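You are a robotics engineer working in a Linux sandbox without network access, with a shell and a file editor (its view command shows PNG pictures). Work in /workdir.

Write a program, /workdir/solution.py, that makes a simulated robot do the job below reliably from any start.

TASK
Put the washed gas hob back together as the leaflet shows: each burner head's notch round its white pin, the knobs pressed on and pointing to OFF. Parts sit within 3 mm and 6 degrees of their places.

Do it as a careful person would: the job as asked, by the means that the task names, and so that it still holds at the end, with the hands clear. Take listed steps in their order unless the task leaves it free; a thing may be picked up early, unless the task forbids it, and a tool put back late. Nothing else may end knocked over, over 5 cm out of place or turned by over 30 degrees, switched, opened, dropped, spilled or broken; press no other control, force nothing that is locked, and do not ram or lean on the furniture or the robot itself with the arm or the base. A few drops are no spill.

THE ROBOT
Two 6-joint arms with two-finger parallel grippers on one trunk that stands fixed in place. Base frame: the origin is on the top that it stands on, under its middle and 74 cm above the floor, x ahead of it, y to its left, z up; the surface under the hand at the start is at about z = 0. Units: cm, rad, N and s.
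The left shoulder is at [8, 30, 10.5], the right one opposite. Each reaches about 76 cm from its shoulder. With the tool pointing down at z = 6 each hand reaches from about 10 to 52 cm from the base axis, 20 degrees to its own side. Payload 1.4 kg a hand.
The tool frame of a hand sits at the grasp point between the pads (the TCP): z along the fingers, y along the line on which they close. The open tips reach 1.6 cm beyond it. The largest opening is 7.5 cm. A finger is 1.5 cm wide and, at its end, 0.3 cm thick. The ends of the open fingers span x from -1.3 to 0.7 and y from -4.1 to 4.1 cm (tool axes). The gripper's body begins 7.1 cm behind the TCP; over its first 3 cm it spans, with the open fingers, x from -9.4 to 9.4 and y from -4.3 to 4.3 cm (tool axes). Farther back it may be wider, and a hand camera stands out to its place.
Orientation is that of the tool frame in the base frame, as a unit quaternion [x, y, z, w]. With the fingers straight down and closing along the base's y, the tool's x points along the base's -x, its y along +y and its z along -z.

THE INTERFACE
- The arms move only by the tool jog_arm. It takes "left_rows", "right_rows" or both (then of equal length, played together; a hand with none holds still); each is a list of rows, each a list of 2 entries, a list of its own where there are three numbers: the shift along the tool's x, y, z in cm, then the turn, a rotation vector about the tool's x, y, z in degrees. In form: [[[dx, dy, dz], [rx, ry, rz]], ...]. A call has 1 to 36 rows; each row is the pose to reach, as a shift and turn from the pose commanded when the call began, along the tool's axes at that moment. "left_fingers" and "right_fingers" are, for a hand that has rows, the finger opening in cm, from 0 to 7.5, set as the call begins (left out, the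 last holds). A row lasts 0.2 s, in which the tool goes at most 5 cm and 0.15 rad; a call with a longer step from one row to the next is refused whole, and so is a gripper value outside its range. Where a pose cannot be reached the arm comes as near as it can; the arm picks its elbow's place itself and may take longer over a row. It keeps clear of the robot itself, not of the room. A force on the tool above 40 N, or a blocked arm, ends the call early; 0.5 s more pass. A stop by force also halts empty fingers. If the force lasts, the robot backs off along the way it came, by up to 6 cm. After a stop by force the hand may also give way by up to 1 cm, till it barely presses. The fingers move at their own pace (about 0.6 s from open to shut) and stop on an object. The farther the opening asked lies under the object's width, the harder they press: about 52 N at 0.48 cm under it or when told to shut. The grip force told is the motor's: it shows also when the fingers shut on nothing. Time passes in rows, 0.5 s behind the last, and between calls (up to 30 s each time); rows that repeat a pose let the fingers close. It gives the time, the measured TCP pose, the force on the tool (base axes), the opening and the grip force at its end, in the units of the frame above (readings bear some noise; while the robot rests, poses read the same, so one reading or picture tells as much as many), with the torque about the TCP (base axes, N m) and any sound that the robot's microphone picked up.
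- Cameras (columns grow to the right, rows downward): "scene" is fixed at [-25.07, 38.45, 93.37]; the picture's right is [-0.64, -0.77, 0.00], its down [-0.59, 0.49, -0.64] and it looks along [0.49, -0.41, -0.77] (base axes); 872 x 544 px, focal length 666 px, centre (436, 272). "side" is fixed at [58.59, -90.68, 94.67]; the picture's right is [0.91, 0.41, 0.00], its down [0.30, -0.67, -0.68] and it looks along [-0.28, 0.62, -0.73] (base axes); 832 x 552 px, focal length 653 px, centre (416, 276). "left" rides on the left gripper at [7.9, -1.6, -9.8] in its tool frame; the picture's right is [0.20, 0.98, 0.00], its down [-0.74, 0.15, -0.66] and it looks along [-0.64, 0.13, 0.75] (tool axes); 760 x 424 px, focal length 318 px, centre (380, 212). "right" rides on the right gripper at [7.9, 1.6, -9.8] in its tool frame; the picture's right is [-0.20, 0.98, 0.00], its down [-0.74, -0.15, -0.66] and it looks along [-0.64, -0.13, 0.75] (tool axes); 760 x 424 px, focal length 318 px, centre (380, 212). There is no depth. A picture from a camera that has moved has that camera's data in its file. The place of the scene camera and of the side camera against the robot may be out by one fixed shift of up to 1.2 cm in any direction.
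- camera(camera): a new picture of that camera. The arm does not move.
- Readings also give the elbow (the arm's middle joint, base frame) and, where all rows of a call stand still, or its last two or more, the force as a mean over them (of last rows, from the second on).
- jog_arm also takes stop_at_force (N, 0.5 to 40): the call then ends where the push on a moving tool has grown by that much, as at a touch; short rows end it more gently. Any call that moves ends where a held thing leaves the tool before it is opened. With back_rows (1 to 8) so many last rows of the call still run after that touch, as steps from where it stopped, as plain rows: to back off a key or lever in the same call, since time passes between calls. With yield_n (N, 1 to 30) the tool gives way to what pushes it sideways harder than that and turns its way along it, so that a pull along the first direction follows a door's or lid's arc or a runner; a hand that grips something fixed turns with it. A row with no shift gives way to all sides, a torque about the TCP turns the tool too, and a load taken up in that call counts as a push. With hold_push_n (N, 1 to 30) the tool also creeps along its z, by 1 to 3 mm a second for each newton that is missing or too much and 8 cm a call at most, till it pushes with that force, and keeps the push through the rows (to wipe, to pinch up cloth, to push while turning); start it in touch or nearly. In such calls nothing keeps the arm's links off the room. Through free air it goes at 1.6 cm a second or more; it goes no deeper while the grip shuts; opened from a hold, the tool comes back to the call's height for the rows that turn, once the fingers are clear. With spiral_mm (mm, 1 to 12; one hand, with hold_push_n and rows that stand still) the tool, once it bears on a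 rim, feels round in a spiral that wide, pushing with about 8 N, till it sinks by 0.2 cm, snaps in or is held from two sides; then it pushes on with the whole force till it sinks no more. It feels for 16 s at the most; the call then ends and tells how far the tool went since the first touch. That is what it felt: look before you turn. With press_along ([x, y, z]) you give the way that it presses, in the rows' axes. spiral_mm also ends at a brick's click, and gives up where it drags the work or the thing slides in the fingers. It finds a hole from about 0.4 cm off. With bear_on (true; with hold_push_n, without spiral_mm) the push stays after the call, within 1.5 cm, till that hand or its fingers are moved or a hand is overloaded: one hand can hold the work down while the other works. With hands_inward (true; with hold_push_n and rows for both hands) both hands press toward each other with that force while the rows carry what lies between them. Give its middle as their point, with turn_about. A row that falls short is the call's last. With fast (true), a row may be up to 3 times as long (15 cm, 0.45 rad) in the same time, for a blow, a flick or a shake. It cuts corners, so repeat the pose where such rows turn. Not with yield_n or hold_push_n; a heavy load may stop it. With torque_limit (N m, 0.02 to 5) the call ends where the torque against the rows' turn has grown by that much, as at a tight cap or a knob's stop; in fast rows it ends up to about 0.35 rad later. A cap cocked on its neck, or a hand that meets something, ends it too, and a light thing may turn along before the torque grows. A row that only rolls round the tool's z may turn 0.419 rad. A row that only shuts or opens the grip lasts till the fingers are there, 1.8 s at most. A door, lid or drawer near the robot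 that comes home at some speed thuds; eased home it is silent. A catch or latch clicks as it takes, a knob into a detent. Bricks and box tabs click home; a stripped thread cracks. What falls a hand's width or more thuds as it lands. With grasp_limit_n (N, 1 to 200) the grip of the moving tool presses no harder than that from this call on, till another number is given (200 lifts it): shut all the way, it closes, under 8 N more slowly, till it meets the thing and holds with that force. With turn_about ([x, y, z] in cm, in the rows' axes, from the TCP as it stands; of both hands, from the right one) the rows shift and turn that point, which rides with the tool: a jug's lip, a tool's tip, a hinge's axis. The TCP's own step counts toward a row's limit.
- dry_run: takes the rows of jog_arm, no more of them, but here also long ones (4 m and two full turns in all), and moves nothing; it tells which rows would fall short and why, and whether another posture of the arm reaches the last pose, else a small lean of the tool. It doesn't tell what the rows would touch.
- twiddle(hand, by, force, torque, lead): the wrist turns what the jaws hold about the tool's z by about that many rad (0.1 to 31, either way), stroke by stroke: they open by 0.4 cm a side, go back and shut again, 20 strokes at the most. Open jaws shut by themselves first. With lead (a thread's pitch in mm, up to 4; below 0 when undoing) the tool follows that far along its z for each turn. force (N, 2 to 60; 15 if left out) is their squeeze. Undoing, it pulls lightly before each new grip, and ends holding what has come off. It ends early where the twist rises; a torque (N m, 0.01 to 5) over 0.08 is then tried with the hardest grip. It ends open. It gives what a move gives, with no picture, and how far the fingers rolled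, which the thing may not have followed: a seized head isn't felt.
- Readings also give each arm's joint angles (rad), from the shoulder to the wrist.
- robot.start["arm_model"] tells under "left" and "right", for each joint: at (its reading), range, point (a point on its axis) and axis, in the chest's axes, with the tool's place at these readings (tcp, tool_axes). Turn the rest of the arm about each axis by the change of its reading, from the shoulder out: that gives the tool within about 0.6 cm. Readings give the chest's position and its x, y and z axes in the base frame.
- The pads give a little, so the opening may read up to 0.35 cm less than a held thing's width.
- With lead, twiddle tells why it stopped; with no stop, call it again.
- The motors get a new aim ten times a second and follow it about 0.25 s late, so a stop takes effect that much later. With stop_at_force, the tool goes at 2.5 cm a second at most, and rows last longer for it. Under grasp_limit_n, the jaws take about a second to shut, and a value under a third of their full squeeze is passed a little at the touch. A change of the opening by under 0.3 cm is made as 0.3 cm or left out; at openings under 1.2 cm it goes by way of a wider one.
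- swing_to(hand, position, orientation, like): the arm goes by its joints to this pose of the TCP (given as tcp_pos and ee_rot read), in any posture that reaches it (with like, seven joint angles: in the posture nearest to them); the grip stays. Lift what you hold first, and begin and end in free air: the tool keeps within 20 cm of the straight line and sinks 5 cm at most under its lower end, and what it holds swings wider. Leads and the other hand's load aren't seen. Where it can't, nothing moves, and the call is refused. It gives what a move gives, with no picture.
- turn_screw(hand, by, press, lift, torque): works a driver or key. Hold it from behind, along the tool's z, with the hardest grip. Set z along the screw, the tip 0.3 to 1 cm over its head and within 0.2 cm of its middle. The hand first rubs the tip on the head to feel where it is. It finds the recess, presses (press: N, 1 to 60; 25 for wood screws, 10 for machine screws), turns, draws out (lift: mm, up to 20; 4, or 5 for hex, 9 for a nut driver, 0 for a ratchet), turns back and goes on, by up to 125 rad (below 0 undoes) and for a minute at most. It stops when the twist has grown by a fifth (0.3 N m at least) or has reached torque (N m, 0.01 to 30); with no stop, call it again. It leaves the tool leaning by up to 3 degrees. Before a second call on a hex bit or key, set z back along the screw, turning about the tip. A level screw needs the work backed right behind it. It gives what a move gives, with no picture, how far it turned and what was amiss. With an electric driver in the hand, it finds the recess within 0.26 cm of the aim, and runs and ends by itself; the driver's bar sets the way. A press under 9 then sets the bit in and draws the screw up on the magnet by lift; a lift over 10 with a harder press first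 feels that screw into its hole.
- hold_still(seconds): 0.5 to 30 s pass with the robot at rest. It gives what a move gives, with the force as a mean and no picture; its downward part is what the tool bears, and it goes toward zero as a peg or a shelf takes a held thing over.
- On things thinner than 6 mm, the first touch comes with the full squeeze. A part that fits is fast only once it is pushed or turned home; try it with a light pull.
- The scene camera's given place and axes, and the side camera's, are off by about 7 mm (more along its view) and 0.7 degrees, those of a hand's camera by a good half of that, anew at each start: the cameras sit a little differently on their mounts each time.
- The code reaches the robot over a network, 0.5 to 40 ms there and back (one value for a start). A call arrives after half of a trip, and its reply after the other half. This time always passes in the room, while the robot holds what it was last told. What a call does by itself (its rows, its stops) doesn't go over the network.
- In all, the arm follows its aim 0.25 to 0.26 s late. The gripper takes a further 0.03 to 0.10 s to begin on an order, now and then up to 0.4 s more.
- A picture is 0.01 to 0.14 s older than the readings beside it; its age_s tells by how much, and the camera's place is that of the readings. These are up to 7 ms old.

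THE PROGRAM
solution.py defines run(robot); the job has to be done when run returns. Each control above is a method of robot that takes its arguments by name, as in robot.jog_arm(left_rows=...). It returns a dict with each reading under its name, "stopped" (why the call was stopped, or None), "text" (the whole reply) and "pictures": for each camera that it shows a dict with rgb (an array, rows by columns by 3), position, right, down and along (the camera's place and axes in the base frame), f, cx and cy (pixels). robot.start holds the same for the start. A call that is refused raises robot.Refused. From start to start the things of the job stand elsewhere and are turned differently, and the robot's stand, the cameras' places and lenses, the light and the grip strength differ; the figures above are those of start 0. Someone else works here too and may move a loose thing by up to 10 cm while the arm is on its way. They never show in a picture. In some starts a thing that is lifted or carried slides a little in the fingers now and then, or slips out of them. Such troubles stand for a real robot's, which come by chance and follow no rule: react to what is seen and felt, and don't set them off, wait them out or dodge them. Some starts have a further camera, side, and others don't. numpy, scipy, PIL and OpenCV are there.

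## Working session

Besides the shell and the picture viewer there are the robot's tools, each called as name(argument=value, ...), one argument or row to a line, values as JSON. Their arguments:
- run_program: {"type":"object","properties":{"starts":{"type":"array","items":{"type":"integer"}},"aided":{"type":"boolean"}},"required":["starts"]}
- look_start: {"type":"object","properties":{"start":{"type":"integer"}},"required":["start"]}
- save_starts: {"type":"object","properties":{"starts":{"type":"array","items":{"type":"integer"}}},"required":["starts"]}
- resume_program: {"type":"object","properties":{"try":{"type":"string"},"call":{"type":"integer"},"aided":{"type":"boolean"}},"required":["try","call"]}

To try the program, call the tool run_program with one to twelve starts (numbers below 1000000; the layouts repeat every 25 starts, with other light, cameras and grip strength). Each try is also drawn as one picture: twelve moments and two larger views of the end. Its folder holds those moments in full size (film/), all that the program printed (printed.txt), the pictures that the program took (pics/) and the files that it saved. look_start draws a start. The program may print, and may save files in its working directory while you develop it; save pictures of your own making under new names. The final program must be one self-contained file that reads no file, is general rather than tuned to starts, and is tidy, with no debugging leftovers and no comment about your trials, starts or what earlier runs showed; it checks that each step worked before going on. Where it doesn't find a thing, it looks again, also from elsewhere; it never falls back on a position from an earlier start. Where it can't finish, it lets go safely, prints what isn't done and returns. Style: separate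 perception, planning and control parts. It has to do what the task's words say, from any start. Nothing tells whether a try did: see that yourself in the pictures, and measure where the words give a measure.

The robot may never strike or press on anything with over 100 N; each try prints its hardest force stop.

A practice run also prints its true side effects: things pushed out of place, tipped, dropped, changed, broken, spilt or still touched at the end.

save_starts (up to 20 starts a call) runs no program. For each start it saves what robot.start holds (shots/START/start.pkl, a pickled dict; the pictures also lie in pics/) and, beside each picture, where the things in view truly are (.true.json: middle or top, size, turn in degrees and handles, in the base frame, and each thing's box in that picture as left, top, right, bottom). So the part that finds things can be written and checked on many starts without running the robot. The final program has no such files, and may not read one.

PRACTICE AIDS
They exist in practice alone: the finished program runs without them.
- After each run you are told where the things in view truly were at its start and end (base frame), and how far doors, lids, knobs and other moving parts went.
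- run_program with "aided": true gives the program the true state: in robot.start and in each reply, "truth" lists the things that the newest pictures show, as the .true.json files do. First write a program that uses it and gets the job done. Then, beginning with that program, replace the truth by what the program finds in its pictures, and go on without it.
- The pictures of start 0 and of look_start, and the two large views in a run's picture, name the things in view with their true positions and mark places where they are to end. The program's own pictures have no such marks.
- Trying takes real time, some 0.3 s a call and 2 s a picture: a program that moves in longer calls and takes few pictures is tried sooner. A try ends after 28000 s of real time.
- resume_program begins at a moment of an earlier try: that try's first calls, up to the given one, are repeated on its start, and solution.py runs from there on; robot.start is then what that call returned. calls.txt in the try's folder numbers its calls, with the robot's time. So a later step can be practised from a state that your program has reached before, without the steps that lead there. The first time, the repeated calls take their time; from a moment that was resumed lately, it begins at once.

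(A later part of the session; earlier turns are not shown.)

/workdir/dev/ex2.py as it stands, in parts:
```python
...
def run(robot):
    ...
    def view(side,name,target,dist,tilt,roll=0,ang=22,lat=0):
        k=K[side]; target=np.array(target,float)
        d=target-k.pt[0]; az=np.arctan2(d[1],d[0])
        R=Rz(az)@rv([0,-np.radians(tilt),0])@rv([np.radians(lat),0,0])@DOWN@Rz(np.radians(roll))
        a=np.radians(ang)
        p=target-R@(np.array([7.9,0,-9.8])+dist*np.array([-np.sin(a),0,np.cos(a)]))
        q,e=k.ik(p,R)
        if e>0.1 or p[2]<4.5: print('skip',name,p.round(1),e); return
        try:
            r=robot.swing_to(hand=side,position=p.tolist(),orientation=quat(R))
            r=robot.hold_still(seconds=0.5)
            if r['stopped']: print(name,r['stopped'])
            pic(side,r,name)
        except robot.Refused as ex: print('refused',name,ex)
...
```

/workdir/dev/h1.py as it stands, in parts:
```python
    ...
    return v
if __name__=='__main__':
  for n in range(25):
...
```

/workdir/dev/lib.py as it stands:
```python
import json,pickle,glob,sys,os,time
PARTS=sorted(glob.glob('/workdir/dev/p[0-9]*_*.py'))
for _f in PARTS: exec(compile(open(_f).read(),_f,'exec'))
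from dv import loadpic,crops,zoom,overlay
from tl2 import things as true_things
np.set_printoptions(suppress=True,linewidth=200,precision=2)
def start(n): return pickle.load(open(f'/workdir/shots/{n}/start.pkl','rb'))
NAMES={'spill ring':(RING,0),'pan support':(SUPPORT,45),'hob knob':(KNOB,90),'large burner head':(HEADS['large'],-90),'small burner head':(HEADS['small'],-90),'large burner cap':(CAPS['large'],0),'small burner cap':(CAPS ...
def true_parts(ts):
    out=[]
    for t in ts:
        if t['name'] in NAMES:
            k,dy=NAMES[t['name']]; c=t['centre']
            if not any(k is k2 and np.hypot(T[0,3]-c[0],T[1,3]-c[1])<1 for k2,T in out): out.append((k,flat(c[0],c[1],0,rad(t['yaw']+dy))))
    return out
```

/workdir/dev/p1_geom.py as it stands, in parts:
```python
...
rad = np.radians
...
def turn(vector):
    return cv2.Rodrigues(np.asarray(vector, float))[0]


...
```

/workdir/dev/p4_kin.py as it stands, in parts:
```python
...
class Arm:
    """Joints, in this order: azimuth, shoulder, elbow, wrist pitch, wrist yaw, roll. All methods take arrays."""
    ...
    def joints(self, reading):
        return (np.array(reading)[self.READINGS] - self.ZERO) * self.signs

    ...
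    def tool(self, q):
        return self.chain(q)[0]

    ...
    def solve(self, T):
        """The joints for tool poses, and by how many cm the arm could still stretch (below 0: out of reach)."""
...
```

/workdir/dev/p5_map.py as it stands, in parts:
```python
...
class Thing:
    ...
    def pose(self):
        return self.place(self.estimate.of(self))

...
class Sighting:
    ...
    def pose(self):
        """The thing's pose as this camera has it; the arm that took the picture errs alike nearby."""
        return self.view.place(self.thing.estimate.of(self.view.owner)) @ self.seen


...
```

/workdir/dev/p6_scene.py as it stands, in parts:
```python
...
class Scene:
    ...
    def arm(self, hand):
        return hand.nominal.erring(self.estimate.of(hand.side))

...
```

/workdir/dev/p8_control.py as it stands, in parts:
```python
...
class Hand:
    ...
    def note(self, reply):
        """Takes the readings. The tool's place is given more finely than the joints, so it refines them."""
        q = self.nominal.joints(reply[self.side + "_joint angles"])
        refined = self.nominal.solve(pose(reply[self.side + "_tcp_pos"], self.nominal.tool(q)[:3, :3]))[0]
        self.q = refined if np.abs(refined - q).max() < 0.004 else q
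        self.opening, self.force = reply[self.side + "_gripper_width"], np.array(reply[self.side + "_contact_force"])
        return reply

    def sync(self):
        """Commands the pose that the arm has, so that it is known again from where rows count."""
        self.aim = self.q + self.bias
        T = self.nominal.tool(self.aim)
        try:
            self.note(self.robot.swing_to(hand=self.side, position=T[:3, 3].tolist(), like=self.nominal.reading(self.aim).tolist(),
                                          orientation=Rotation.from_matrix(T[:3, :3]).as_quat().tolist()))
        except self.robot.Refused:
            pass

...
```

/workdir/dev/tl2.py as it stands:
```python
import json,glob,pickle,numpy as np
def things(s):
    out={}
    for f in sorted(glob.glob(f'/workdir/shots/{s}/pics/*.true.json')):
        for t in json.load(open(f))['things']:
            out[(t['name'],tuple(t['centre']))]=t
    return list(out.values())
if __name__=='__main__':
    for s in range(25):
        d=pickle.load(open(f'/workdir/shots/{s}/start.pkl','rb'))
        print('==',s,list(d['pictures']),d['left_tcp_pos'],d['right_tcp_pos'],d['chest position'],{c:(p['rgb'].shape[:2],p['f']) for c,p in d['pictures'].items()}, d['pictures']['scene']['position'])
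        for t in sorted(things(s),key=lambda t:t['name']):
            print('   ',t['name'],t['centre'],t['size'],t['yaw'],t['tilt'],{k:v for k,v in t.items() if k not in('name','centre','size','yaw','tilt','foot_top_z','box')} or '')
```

```bash
cd /workdir/dev; cat > an1.py <<'E'
from lib import *
def replay(path,side='right',n=0):
    log=pickle.load(open(path,'rb')); st=start(n); arm=Arm(st,side); cmd=None; out=[]
    def Q(r):
        q=arm.joints(r[side+'_joint angles']); return arm.solve(pose(r[side+'_tcp_pos'],arm.tool(q)[:3,:3]))[0],q
    for name,k,r in log:
        if name=='swing_to' and k['hand']==side: cmd=pose(k['position'],Rotation.from_quat(k['orientation']).as_matrix()); rows=[cmd]
        elif name=='jog_arm' and side+'_rows' in k:
            rows=[cmd@pose(a,turn(rad(b))) for a,b in k[side+'_rows']]; cmd=rows[-1]
        elif name=='hold_still': rows=[cmd]
        else: continue
        out.append((name,arm.solve(np.array(rows))[0],*Q(r),r))
    return out
if __name__=='__main__':
    o=replay('../runs/007_start0/log.pkl'); pa,pq=o[0][1][-1],o[0][2]
    for name,rows,q,qr,r in o[6:44]:
        a=rows[-1]
        print(len(rows),'daim',' '.join('%5.0f'%x for x in (a-pa)*1000),' dq',' '.join('%5.1f'%x for x in np.clip((q-pq)*1000,-99,99)),' lag',' '.join('%5.1f'%x for x in (a-q)*1000),' ref',(q-qr)[:3]*1000); pa,pq=a,q
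E
python3 an1.py
```

```text
17 daim    92  -401   385    -0   -60  1097  dq  96.6 -99.0  99.0  -8.5 -54.0  99.0  lag  -5.1  -4.7   2.6   8.3  -5.8   7.9  ref [-1.1  -0.32  0.32]
11 daim   350   583  -673   -41    38  -823  dq  99.0  99.0 -99.0 -23.8  28.0 -99.0  lag   1.4  10.3  -8.2  -8.5   4.5  -6.9  ref [ 0.01  1.58 -5.75]
3 daim   -20   -49    64   -23   -14     0  dq -17.5 -26.3  54.0 -29.7  -0.1  -4.5  lag  -1.4 -12.4   2.3  -1.9  -9.0  -2.3  ref [ 0.47  1.32 -1.73]
3 daim    23    36   -32    19    -2    20  dq  17.5   7.0 -14.9  12.9  -2.9  11.5  lag   4.4  16.3 -14.6   4.5  -7.5   6.7  ref [-0.08  0.29 -0.64]
3 daim   -20   -31    31   -28    -0   -22  dq -11.8  -3.3  12.3 -18.0  -2.0  -7.8  lag  -4.0 -11.6   4.2  -5.0  -5.5  -7.9  ref [ 0.08 -2.03  2.69]
3 daim    18    32   -29    24    13    21  dq  11.7  10.9 -16.9  14.0   0.0   9.7  lag   1.9   9.6  -8.1   5.4   7.9   3.8  ref [-0.26  0.88 -0.24]
3 daim   -23   -45    70   -52     4   -27  dq -17.8 -17.4  49.7 -33.2   9.0 -20.8  lag  -2.8 -18.3  12.4 -13.0   2.7  -2.2  ref [-0.02  0.45 -1.58]
3 daim    21    32   -28    -1   -17    30  dq   9.4   3.8  -7.1  -7.7  -4.0  16.4  lag   9.0  10.0  -8.0  -6.7 -10.4  11.5  ref [ 0.34  1.23 -1.69]
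3 daim   -14   -32    28    23     0   -22  dq  -2.1  -7.9  14.9  11.9  -7.0  -9.1  lag  -2.9 -13.8   4.6   4.7  -3.4  -1.7  ref [ 0.21 -1.64  3.24]
4 daim    14    36   -35   -23    11    23  dq   5.6   8.4 -20.8  -9.6   6.0  13.6  lag   5.4  14.0 -10.0  -8.3   1.5   7.5  ref [-0.16 -0.22  1.45]
4 daim   -16     9    39   -13     0   -25  dq  -6.9  17.2  16.3 -10.5  -0.0 -13.9  lag  -3.9   6.2  12.7 -10.9   1.5  -4.1  ref [-0.06 -1.01  1.76]
4 daim    17   -38   -25    -3    -0    24  dq   7.5  -8.6 -11.5  -4.8   0.9  14.5  lag   5.3 -22.9  -1.1  -8.7   0.5   5.9  ref [ 0.44 -0.65  1.21]
4 daim   -17    31    34    19     0   -26  dq  -8.4   3.4  15.1  11.5  -0.8 -18.4  lag  -3.1   4.5  18.0  -1.0   1.4  -1.7  ref [-0.98  0.75 -1.7 ]
4 daim    18   -33   -29   -26    -0    28  dq   8.7 -12.4 -10.7 -18.8   2.9  19.7  lag   5.8 -15.6  -0.1  -8.5  -1.6   7.0  ref [-0.3 -0.7  1.6]
4 daim   -17    -7    81   -24   -12   -27  dq  -8.3 -11.4  75.1 -30.7 -10.0 -18.3  lag  -3.1 -11.6   6.0  -2.3  -3.9  -2.2  ref [-0.58 -2.08  3.67]
3 daim    17    34   -42    23    19    27  dq  11.0  12.6 -29.6  17.0   7.1  15.0  lag   2.9   9.7  -6.3   4.0   7.5   9.7  ref [-1.54 -1.47  2.08]
3 daim   -20   -39    36   -28    -0   -24  dq -10.8  -7.2  13.3 -11.0   4.9  -3.8  lag  -6.2 -21.7  16.1 -12.8   2.7 -10.7  ref [-0.32  0.32 -0.66]
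1 daim    17    -1   -26     0   -13     0  dq   5.0  -5.6  -5.6  -2.8  -2.0  -5.0  lag   5.6 -17.6  -3.8  -9.9  -7.9  -5.7  ref [-0.29 -0.26 -1.25]
8 daim  -499  -172   195    40   -38   227  dq -99.0 -99.0  99.0  22.6 -42.1  99.0  lag  -4.7  -7.5  -1.0   7.5  -3.9   7.5  ref [ 0.46 -2.64  4.53]
3 daim    14   -15    38   -48    16     0  dq   5.4  -7.1  26.5 -26.3   5.0   7.4  lag   4.4 -15.0  10.7 -14.5   7.2   0.1  ref [ 0.82  0.22 -0.97]
1 daim   -17    -5     7    -3     0   -19  dq  -7.8  -7.2   9.4  -8.2   2.1  -9.8  lag  -5.1 -12.7   8.4  -9.4   5.1  -9.0  ref [-0.   -0.98  3.44]
1 daim    16    32   -26    22   -13     0  dq   6.2  11.0 -13.7  14.6  -4.9  -5.8  lag   5.2   8.6  -4.1  -2.0  -2.7  -3.3  ref [-0.76  1.04 -1.27]
3 daim   -16   -39    35   -27    14    19  dq  -5.0 -12.0  21.0 -20.1   5.0  12.0  lag  -5.6 -18.1  10.3  -8.5   6.3   3.8  ref [-0.78 -0.92  1.76]
3 daim    -1    -4    25   -16   -14   -26  dq  -1.9  -5.8  21.5 -13.6  -5.1 -14.9  lag  -4.4 -16.5  13.5 -11.5  -3.0  -7.6  ref [0.32 0.23 0.22]
3 daim    14    32     3    -3    15    25  dq   5.1   6.4   5.7  -4.1   5.0  12.1  lag   4.6   8.6  11.0 -10.3   6.6   5.0  ref [ 0.4   1.64 -4.07]
4 daim   -17   -33   -31    21   -14   -23  dq  -5.7  -9.9  -7.3   6.2  -2.9 -12.7  lag  -6.2 -14.6 -12.3   4.2  -4.8  -5.3  ref [-0.33  0.7  -1.32]
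4 daim    15    35    29   -22     0    25  dq   4.4   4.1   9.5 -11.6  -1.9   8.4  lag   4.2  16.4   7.0  -6.2  -2.9  11.7  ref [-0.98  0.79 -3.87]
1 daim     3     3    16   -16    12     5  dq   3.3   9.3  15.8 -15.0   6.9  10.3  lag   4.0  10.4   7.2  -7.1   1.9   5.9  ref [ 0.31  0.05 -0.04]
3 daim    -0   -36    -0     0   -17   -24  dq   1.1  -4.6   0.4  -0.8 -11.0  -8.9  lag   2.9 -21.1   6.8  -6.3  -4.3  -8.9  ref [ 0.37  0.46 -1.61]
1 daim   -13    -1     0    -0    18    21  dq  -4.4  -5.5   1.7  -1.2   6.9  10.6  lag  -6.0 -17.0   5.1  -5.1   6.5   1.7  ref [ 0.97 -0.08  0.13]
3 daim    16    34   -24     0     0   -25  dq   6.1   7.3 -13.5  -1.9   4.1 -15.9  lag   4.0   9.8  -5.2  -3.2   2.5  -7.9  ref [0.08 0.25 0.6 ]
4 daim   -19     8    44   -21   -13    23  dq  -9.7   9.0  27.5 -16.5  -8.9  11.3  lag  -5.6   8.5  11.6  -7.5  -1.3   4.1  ref [-0.58 -0.79  2.05]
4 daim    16   -31   -31     0    16   -24  dq   7.9  -6.7 -13.1  -3.1  10.9 -10.1  lag   2.9 -16.0  -6.6  -4.4   4.0  -9.9  ref [ 0.36 -0.53  0.95]
4 daim   -17    35    30    17   -19    22  dq -12.8   9.9  15.0   6.0  -5.9   5.2  lag  -1.8   9.6   8.3   6.2  -8.8   6.9  ref [-0.4   0.37  0.96]
4 daim    21   -34   -33   -20    -0    -0  dq  17.0 -12.9 -10.6  -8.4  -7.1   6.0  lag   2.4 -11.9 -14.3  -5.8  -1.7   0.9  ref [ 0.62 -0.56  2.32]
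8 daim   498  -167   216   163    91   -30  dq  99.0 -99.0  99.0  99.0  88.1 -32.0  lag   8.1 -12.8  11.5   5.2   1.1   2.8  ref [ 0.65 -0.31  2.17]
4 daim     4    36    17   -45   -14    30  dq   7.9  16.2  20.2 -36.4 -11.1  25.9  lag   3.9   7.1   8.3  -3.6  -1.9   6.9  ref [-0.41 -0.08  1.37]
4 daim   -17   -40   -27    25    21   -32  dq  -9.9 -18.1 -12.2  18.3  14.1 -16.9  lag  -3.3 -14.9  -6.7   3.3   5.1  -8.1  ref [ 0.66  1.86 -2.84]
```

```bash
cd /workdir/dev; ls; wc -l p*_*.py; cat p1_geom.py p2_models.py
```

```text
an1.py
build.py
bundle.py
d1.py
d2.py
d3.py
dims.pkl
dv.py
e1.py
ex1.py
ex2.py
ex3.py
f1.py
finger.pkl
g1.py
g2.py
g3.py
gf.py
gm.py
h1.py
h2.py
hobs.pkl
k1.py
kin.py
lib.py
m1.py
m2.py
mont.py
ov.py
p1_geom.py
p2_models.py
p3_fit.py
p4_kin.py
p5_map.py
p6_scene.py
p7_plan.py
p8_control.py
sc.pkl
sc.py
sc2.py
t1.py
tl2.py
x1.py
  223 p1_geom.py
  181 p2_models.py
  198 p3_fit.py
  114 p4_kin.py
  254 p5_map.py
  182 p6_scene.py
  206 p7_plan.py
  131 p8_control.py
 1489 total
import copy
import itertools

import cv2
import numpy as np
from scipy.linalg import block_diag
from scipy.spatial import ConvexHull
from scipy.spatial.transform import Rotation

# ======================================================================================
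# Geometry: poses are 4x4 matrices, lengths are in cm
# ======================================================================================

UP = np.array([0.0, 0.0, 1.0])
rad = np.radians


def pose(position=(0, 0, 0), rotation=None):
    T = np.eye(4)
    T[:3, 3] = position
    if rotation is not None:
        T[:3, :3] = rotation
    return T


def turn(vector):
    return cv2.Rodrigues(np.asarray(vector, float))[0]


def turn_vector(R):
    return Rotation.from_matrix(R[:3, :3]).as_rotvec()


def flat(x, y, z=0.0, yaw=0.0):
    """An upright pose."""
    return pose((x, y, z), turn((0, 0, yaw)))


def inv(T):
    return pose(-T[:3, :3].T @ T[:3, 3], T[:3, :3].T)


def apply(T, points):
    return np.asarray(points, float) @ T[:3, :3].T + T[:3, 3]


def shifted(T, shift):
    return pose(T[:3, 3] + shift, T[:3, :3])


def yaw_of(T):
    return np.arctan2(T[1, 0] - T[0, 1], T[0, 0] + T[1, 1])


def tilt_of(T):
    return np.arccos(np.clip(T[2, 2], -1, 1))


def wrap(angle, period=2 * np.pi):
    return (angle + period / 2) % period - period / 2


def norm(v):
    return np.linalg.norm(v, axis=-1)


def unit(v):
    return v / (norm(v)[..., None] + 1e-12)


def twist(T):
    return np.r_[T[:3, 3], turn_vector(T)]


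def from_twist(v):
    return pose(v[:3], turn(v[3:]))


class Tube:
    """An upright cylinder, hollow if it has an inner radius."""

    def __init__(self, radius, z0, z1, inner=0.0, at=(0.0, 0.0)):
        self.radius, self.z0, self.z1, self.inner, self.at = radius, z0, z1, inner, np.array(at, float)
        self.bounds = np.r_[self.at - radius, z0], np.r_[self.at + radius, z1]

    def entry(self, origin, rays, shrink):
        """Ray parameter at which each ray enters the solid (inf where it misses)."""
        o, d = origin[:2] - self.at, rays[:, :2]
        a, b = (d * d).sum(1) + 1e-12, d @ o

        def span(r):
            square = b * b - a * (o @ o - r * r)
            root = np.sqrt(np.maximum(square, 0))
            return (-b - root) / a, (-b + root) / a, square > 0

        dz = np.where(np.abs(rays[:, 2]) < 1e-9, 1e-9, rays[:, 2])
        ta, tb = (self.z0 + shrink - origin[2]) / dz, (self.z1 - shrink - origin[2]) / dz
        near, far, hit = span(self.radius - shrink)
        near = np.maximum(np.maximum(near, np.minimum(ta, tb)), 0)
        far = np.minimum(far, np.maximum(ta, tb))
        if self.inner:
            near_in, far_in, hit_in = span(self.inner + shrink)
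            near = np.where(hit_in & (near >= near_in) & (near < far_in), far_in, near)
        return np.where(hit & (near < far), near, np.inf)

    def distance(self, points):
        r, z = norm(points[..., :2] - self.at), points[..., 2]
        across = np.maximum(r - self.radius, self.inner - r) if self.inner else r - self.radius
        along = np.maximum(z - self.z1, self.z0 - z)
        return np.where((across > 0) & (along > 0), np.hypot(across, along), np.maximum(across, along))


class Rod:
    """Everything within a radius of a line segment."""

    def __init__(self, a, b, radius):
        self.a, self.span, self.radius = np.asarray(a, float), np.subtract(b, a), radius
        self.bounds = np.minimum(a, b) - radius, np.maximum(a, b) + radius

    def entry(self, origin, rays, shrink):
        """Where each ray passes closest to the rod's axis, if it goes through the rod."""
        squares, offset = (rays * rays).sum(1), self.a - origin

        def across(v):
            return v - rays * ((rays @ v) / squares)[:, None]

        a, b = across(offset), across(self.span)
        s = np.clip(-(a * b).sum(1) / ((b * b).sum(1) + 1e-9), 0, 1)[:, None]
        t = ((offset + s * self.span) * rays).sum(1) / squares
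        return np.where((norm(a + s * b) < self.radius - shrink) & (t > 0), t, np.inf)

    def distance(self, points):
        s = np.clip((points - self.a) @ self.span / (self.span @ self.span + 1e-9), 0, 1)
        return norm(points - self.a - s[..., None] * self.span) - self.radius


class Block:
    """The convex hull of some corners."""

    def __init__(self, corners):
        self.corners = np.asarray(corners, float)
        self.planes = np.unique(ConvexHull(self.corners).equations.round(5), axis=0)
        self.bounds = self.corners.min(0), self.corners.max(0)

    @classmethod
    def box(cls, xs, ys, zs, T=np.eye(4)):
        return cls(apply(T, [(x, y, z) for x in xs for y in ys for z in zs]))

    def entry(self, origin, rays, shrink):
        rate = rays @ self.planes[:, :3].T
        rate = np.where(np.abs(rate) < 1e-9, 1e-9, rate)
        t = -(self.planes[:, :3] @ origin + self.planes[:, 3] + shrink) / rate
        near = np.maximum(np.where(rate < 0, t, -np.inf).max(1), 0)
        far = np.where(rate > 0, t, np.inf).min(1)
        return np.where(near < far, near, np.inf)

    def distance(self, points):
        return (points @ self.planes[:, :3].T + self.planes[:, 3]).max(-1)


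class Shape:
    """A rigid thing: the solids it is made of and samples of the edges that show in a picture.

    Each sample has a point, a tangent, a direction towards its brighter side (or zero) and a tag.
    """

    def __init__(self, solids=(), dark=False):
        self.dark = dark
        self.solids, self.limbs, self.tags = list(solids), [], []
        self.samples = np.zeros((0, 10))

    def _tag(self, tag):
        if tag not in self.tags:
            self.tags.append(tag)
        return self.tags.index(tag)

    def _add(self, points, tangents, bright, tag):
        rows = np.c_[points, tangents, bright, np.full(len(points), self._tag(tag))]
        self.samples = np.r_[self.samples, rows]

    def circle(self, radius, z, count, at=(0, 0), bright=0, tag="outline", gap=0.0):
        """bright: +1 if brighter outside, -1 if inside; gap: half the angle left out round +x."""
        a = gap + (np.arange(count) + 0.5) / count * 2 * (np.pi - gap)
        out = np.c_[np.cos(a), np.sin(a), 0 * a]
        self._add(radius * out + (*at, z), np.cross(UP, out), bright * out, tag)

    def line(self, a, b, count, bright=(0, 0, 0), tag="outline", T=np.eye(4)):
        a, b = apply(T, [a, b])
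        s = (np.arange(count)[:, None] + 0.5) / count
        self._add(a + s * (b - a), np.tile(unit(b - a), (count, 1)), np.tile(T[:3, :3] @ bright, (count, 1)), tag)

    def limb(self, radius, z0, z1, count, at=(0, 0), bright=0, tag="outline"):
        """The two lines along which an upright cylinder turns away from the viewer."""
        self.limbs.append((radius, z0, z1, count, np.array(at, float), bright, self._tag(tag)))

    def edges(self, eye):
        rows = [self.samples]
        for radius, z0, z1, count, at, bright, tag in self.limbs:
            d = eye[:2] - at
            z = z0 + (np.arange(count) + 0.5) / count * (z1 - z0)
            for sign in (-1, 1):
                a = np.arctan2(d[1], d[0]) + sign * np.arccos(min(1.0, radius / (norm(d) + 1e-9)))
                out = np.array([np.cos(a), np.sin(a), 0])
                row = np.tile(np.r_[at + radius * out[:2], 0, UP, bright * out, tag], (count, 1))
                row[:, 2] = z
                rows.append(row)
        return np.concatenate(rows)

    def entry(self, T, origin, rays, shrink=0.03):
        origin, rays = apply(inv(T), origin), rays @ T[:3, :3]
        return np.min([solid.entry(origin, rays, shrink) for solid in self.solids], axis=0)

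    def distance(self, T, points):
        """From each point to the shape; beyond a hand's width it is only a lower bound."""
        points = apply(inv(T), points)
        low, high = np.min([s.bounds[0] for s in self.solids], 0), np.max([s.bounds[1] for s in self.solids], 0)
        distance = np.maximum(low - points, points - high).max(-1)
        near = distance < 9
        if near.any():
            distance[near] = np.min([solid.distance(points[near]) for solid in self.solids], axis=0)
        return distance


# ======================================================================================
# What the things look like
# ======================================================================================
# The hob's frame lies in the middle of its top, x towards the back (where OFF is), y to the left.
# A part's frame lies under its middle; x is a head's notch, a knob's mark or a support's prong.

HOB_TOP = 5.0
HOB_HALF = (12.3, 18.7)
BURNERS = {"large": (3.78, 9.52), "small": (3.78, -9.52)}
SPINDLES = [(-8.54, 6.01), (-8.54, -6.01)]
DOTS = [(x + dx, y + dy, r) for x, y in SPINDLES for dx, dy, r in ((0, 3.0, 0.42), (-2.17, 1.925, 0.23))]
WALL_AT = 35.8
FLANGE = 3.15
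CUP_TOP = 2.3
SPINDLE_TOP = 1.4
HEAD_BOTTOM, HEAD_TOP = 1.15, 2.56
CAP_BOTTOM, CAP_RIM = 0.6, 1.25
KNOB_BASE, KNOB_TOP = 1.3, 2.92
FINGER_TIP = 1.27
FINGER_LEVELS = [(FINGER_TIP, -0.52, 0.66, 0, 0.26), (-1.425, -2.62, 0.68, 0, 0.745), (-5.3, -6.49, 0.7, 0.36, 2.353)]


def hob_shape():
    shape, (hx, hy) = Shape(), HOB_HALF
    shape.solids.append(Block.box((0.1 - hx, hx - 0.1), (0.1 - hy, hy - 0.1), (-HOB_TOP, 0)))
    for s in (1, -1):
        shape.line((s * hx, 0.5 - hy, -0.05), (s * hx, hy - 0.5, -0.05), 36, tag="back" if s > 0 else "front")
        shape.line((0.5 - hx, s * hy, -0.05), (hx - 0.5, s * hy, -0.05), 24, tag="side")
    for at, outer, inner, pin in ((BURNERS["large"], 1.95, 1.41, 2.49), (BURNERS["small"], 1.345, 0.815, 1.88)):
        pin = (at[0] - pin, at[1])
        shape.solids += [Tube(FLANGE, 0, 0.28, at=at), Tube(FLANGE - 0.12, 0, 0.4, at=at),
                         Tube(outer, 0, CUP_TOP, inner, at), Tube(0.255, 0, 2.9, at=pin)]
        shape.circle(FLANGE, 0, 36, at, tag="flange")
        shape.circle(FLANGE - 0.12, 0.4, 36, at, tag="flange")
        shape.circle(outer, CUP_TOP, 28, at, tag="cup")
        shape.circle(inner, CUP_TOP, 28, at, bright=1, tag="cup")
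        shape.limb(outer, 0.4, CUP_TOP, 5, at, tag="cup")
        shape.limb(0.255, 0.4, 2.8, 6, pin, tag="pin")
    for at in SPINDLES:
        shape.solids.append(Tube(0.28, 0, SPINDLE_TOP - 0.12, at=at))
        shape.limb(0.28, 0.1, SPINDLE_TOP - 0.2, 7, at, 1, "spindle")
        shape.circle(0.28, 0, 8, at, 1, "spindle")
    for x, y, radius in DOTS:
        shape.circle(radius, 0.01, 14, (x, y), 1, "dot")
    return shape


def ring_shape():
    shape = Shape(dark=True)
    shape.solids += [Tube(5.9, 0, 1.78, 5.66), Tube(5.9, 0, 0.1, 3.16)]
    for radius, z, count in ((5.9, 0, 64), (5.9, 1.78, 64), (3.16, 0, 44), (3.16, 0.1, 44), (5.66, 1.78, 44)):
        shape.circle(radius, z, count)
    shape.limb(5.9, 0, 1.78, 3)
    return shape


def support_shape():
    shape = Shape(dark=True)
    inner, outer, post, tip, half, under, top = 6.12, 6.92, 6.24, 2.06, 0.365, 4.95, 5.98
    shape.solids.append(Tube(outer, 0, 0.98, inner))
    for radius in (inner, outer):
        for z in (0, 0.98):
            shape.circle(radius, z, 56)
    for k in range(4):
        T = flat(0, 0, 0, k * np.pi / 2)
        shape.solids += [Block.box((tip, 6.88), (-half, half), (under, top), T),
                         Block.box((post, 6.88), (-half, half), (0, top), T)]
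        for y in (-half, half):
            for a, b, count in (((tip, top), (6.88, top), 7), ((tip, under), (post, under), 6),
                                ((tip, under), (tip, top), 1), ((6.88, 1), (6.88, top), 6),
                                ((post, 1), (post, under), 6)):
                shape.line((a[0], y, a[1]), (b[0], y, b[1]), count, tag="prong", T=T)
        for x, z in ((tip, under), (tip, top), (6.88, top)):
            shape.line((x, -half, z), (x, half, z), 1, tag="prong", T=T)
    return shape


def knob_shape():
    shape = Shape(dark=True)
    length, half, mark = 1.6, 0.46, (0.15, 1.465, 0.185)
    shape.solids += [Tube(1.78, 0, 0.2), Tube(1.68, 0, KNOB_BASE),
                     Block.box((-length, length), (-half, half), (KNOB_BASE, KNOB_TOP))]
    shape.circle(1.78, 0, 40)
    shape.circle(1.68, KNOB_BASE, 40)
    shape.limb(1.75, 0.1, KNOB_BASE - 0.1, 4)
    z = KNOB_TOP + 0.01
    for s in (1, -1):
        shape.line((0.1 - length, s * half, KNOB_TOP), (length - 0.1, s * half, KNOB_TOP), 10, tag="bar")
        shape.line((s * length, 0.1 - half, KNOB_TOP), (s * length, half - 0.1, KNOB_TOP), 3, tag="bar")
        for t in (1, -1):
            shape.line((s * length, t * half, KNOB_BASE), (s * length, t * half, KNOB_TOP - 0.1), 4, tag="bar")
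        shape.line((mark[0], s * mark[2], z), (mark[1], s * mark[2], z), 6, (0, -s, 0), "mark")
        shape.line((mark[s < 0], -mark[2], z), (mark[s < 0], mark[2], z), 2, (s, 0, 0), "mark")
    return shape


def cap_shape(radius, spigot):
    shape = Shape(dark=True)
    shape.solids += [Tube(radius, CAP_BOTTOM, CAP_RIM), Tube(spigot, 0, CAP_BOTTOM)]
    shape.circle(radius, CAP_BOTTOM, 56)
    shape.circle(radius, CAP_RIM, 56)
    shape.limb(radius, CAP_BOTTOM, CAP_RIM, 2)
    return shape


def head_shape(radius, recess, spigot, notch, first_slot):
    shape = Shape()
    shape.slots = np.linspace(first_slot, 2 * np.pi - first_slot, 19)
    shape.notch = notch
    shape.solids += [Tube(radius, HEAD_BOTTOM, HEAD_TOP, recess), Tube(radius, HEAD_BOTTOM, 1.76),
                     Tube(spigot, 0, HEAD_BOTTOM)]
    shape.circle(radius, HEAD_BOTTOM, 40, gap=notch)
    shape.limb(radius, HEAD_BOTTOM, HEAD_TOP, 4)
    shape.circle(recess, HEAD_TOP, 28, tag="recess")
    shape.circle(0.47, 1.77, 14, bright=1, tag="dot")
    for a in (shape.slots[1:] + shape.slots[:-1]) / 2:
        shape.line((radius, -0.15, HEAD_TOP), (radius, 0.15, HEAD_TOP), 2, T=flat(0, 0, 0, a))
    for s in (1, -1):
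        for a in shape.slots:
            shape.line((radius - 0.33, s * 0.07, HEAD_TOP), (radius - 0.05, s * 0.07, HEAD_TOP), 1, (0, s, 0),
                       "slot", flat(0, 0, 0, a))
            shape.line((radius, s * 0.07, HEAD_TOP - 0.5), (radius, s * 0.07, HEAD_TOP - 0.1), 1, (0, s, 0),
                       "slot", flat(0, 0, 0, a))
        shape.line((radius - 0.85, 0, HEAD_TOP), (radius - 0.05, 0, HEAD_TOP), 4, tag="notch", T=flat(0, 0, 0, s * notch))
    shape.line((radius - 0.89, -0.35, HEAD_TOP), (radius - 0.89, 0.35, HEAD_TOP), 4, tag="notch")
    return shape


def finger_shape(sign):
    """One finger of a shut gripper, in the tool's frame."""
    shape = Shape(dark=True)
    levels = [np.array([(x, sign * y, z) for x in (back, front) for y in (inner, outer)])
              for z, back, front, inner, outer in FINGER_LEVELS]
    for lower, upper in zip(levels, levels[1:]):
        shape.solids.append(Block(np.r_[lower, upper]))
        for a, b in zip(lower, upper):
            shape.line(a, b, 12)
    for i, j in ((0, 1), (2, 3), (0, 2), (1, 3)):
        shape.line(levels[0][i], levels[0][j], 2)
    shape.solids.append(Block.box((-8, 0.85), (sign * 0.2, sign * 2.5), (-9, -5.2)))
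    return shape


class Kind:
    """A kind of thing. `period` is the turn after which it is the same again (0 if it is round).

    `circles` are what it is first spotted by: (radius, z of the near half, z of the far half, bright side).
    `face` is a circle (radius, z) on its top, where its colour is read.
    """

    def __init__(self, name, shape, height, period, count, circles, face):
        self.name, self.family, self.shape = name, name.split()[-1], shape
        self.radius, self.height, self.period, self.count, self.circles = circles[0][0], height, period, count, circles
        self.face = face


def head_kind(size, radius, recess, *details):
    return Kind(size + " burner head", head_shape(radius, recess, *details), HEAD_TOP, 2 * np.pi, 1,
                [(radius, HEAD_BOTTOM, HEAD_TOP, 1), (recess, HEAD_TOP, HEAD_TOP, 1)], (recess + 0.4, HEAD_TOP))


def cap_kind(size, radius, spigot):
    return Kind(size + " burner cap", cap_shape(radius, spigot), 1.5, 0, 1, [(radius, CAP_BOTTOM - 0.2, CAP_RIM, 1)],
                (radius - 0.6, CAP_RIM))


FINGERS = {sign: finger_shape(sign) for sign in (1, -1)}
PALM = Shape([Block.box((-9, 0.8), (-6.5, 6.5), (-12, -6.5))])
MAST = Shape([Tube(5.0, 0, 5), Rod((0, 0, 5), (-1, 0, 10), 3.6), Rod((-1, 0, 8), (-16, 0, 57), 2.2),
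              Rod((-16, 0, 57), (-15, 0, 70), 2.4), Rod((-13, -4, 69), (-13, 4, 69), 4.8)])
HOB = Kind("hob", hob_shape(), CUP_TOP, 2 * np.pi, 1, [(FLANGE - 0.05, 0, 0.4, 1)], (2.5, 0.4))
RING = Kind("spill ring", ring_shape(), 1.8, 0, 2, [(5.9, 0, 1.78, 1), (3.16, 0.05, 0.05, -1)], (4.5, 0.1))
SUPPORT = Kind("pan support", support_shape(), 6.1, np.pi / 2, 2, [(6.92, 0, 0.98, 1), (6.12, 0.98, 0, -1)], (6.5, 0.6))
KNOB = Kind("knob", knob_shape(), KNOB_TOP, 2 * np.pi, 2, [(1.75, 0, KNOB_BASE, 1)], (1.2, KNOB_BASE))
HEADS = {"large": head_kind("large", 2.91, 1.63, 1.35, rad(12), rad(29.4)),
         "small": head_kind("small", 2.3, 1.02, 0.75, rad(16.5), rad(33.3))}
CAPS = {"large": cap_kind("large", 2.9, 1.5), "small": cap_kind("small", 2.3, 0.9)}
ROUND_TAGS, TURNED_TAGS = ("outline", "recess", "dot"), ("prong", "bar", "mark", "slot", "notch")
KINDS = [RING, *HEADS.values(), *CAPS.values(), SUPPORT, KNOB]
```

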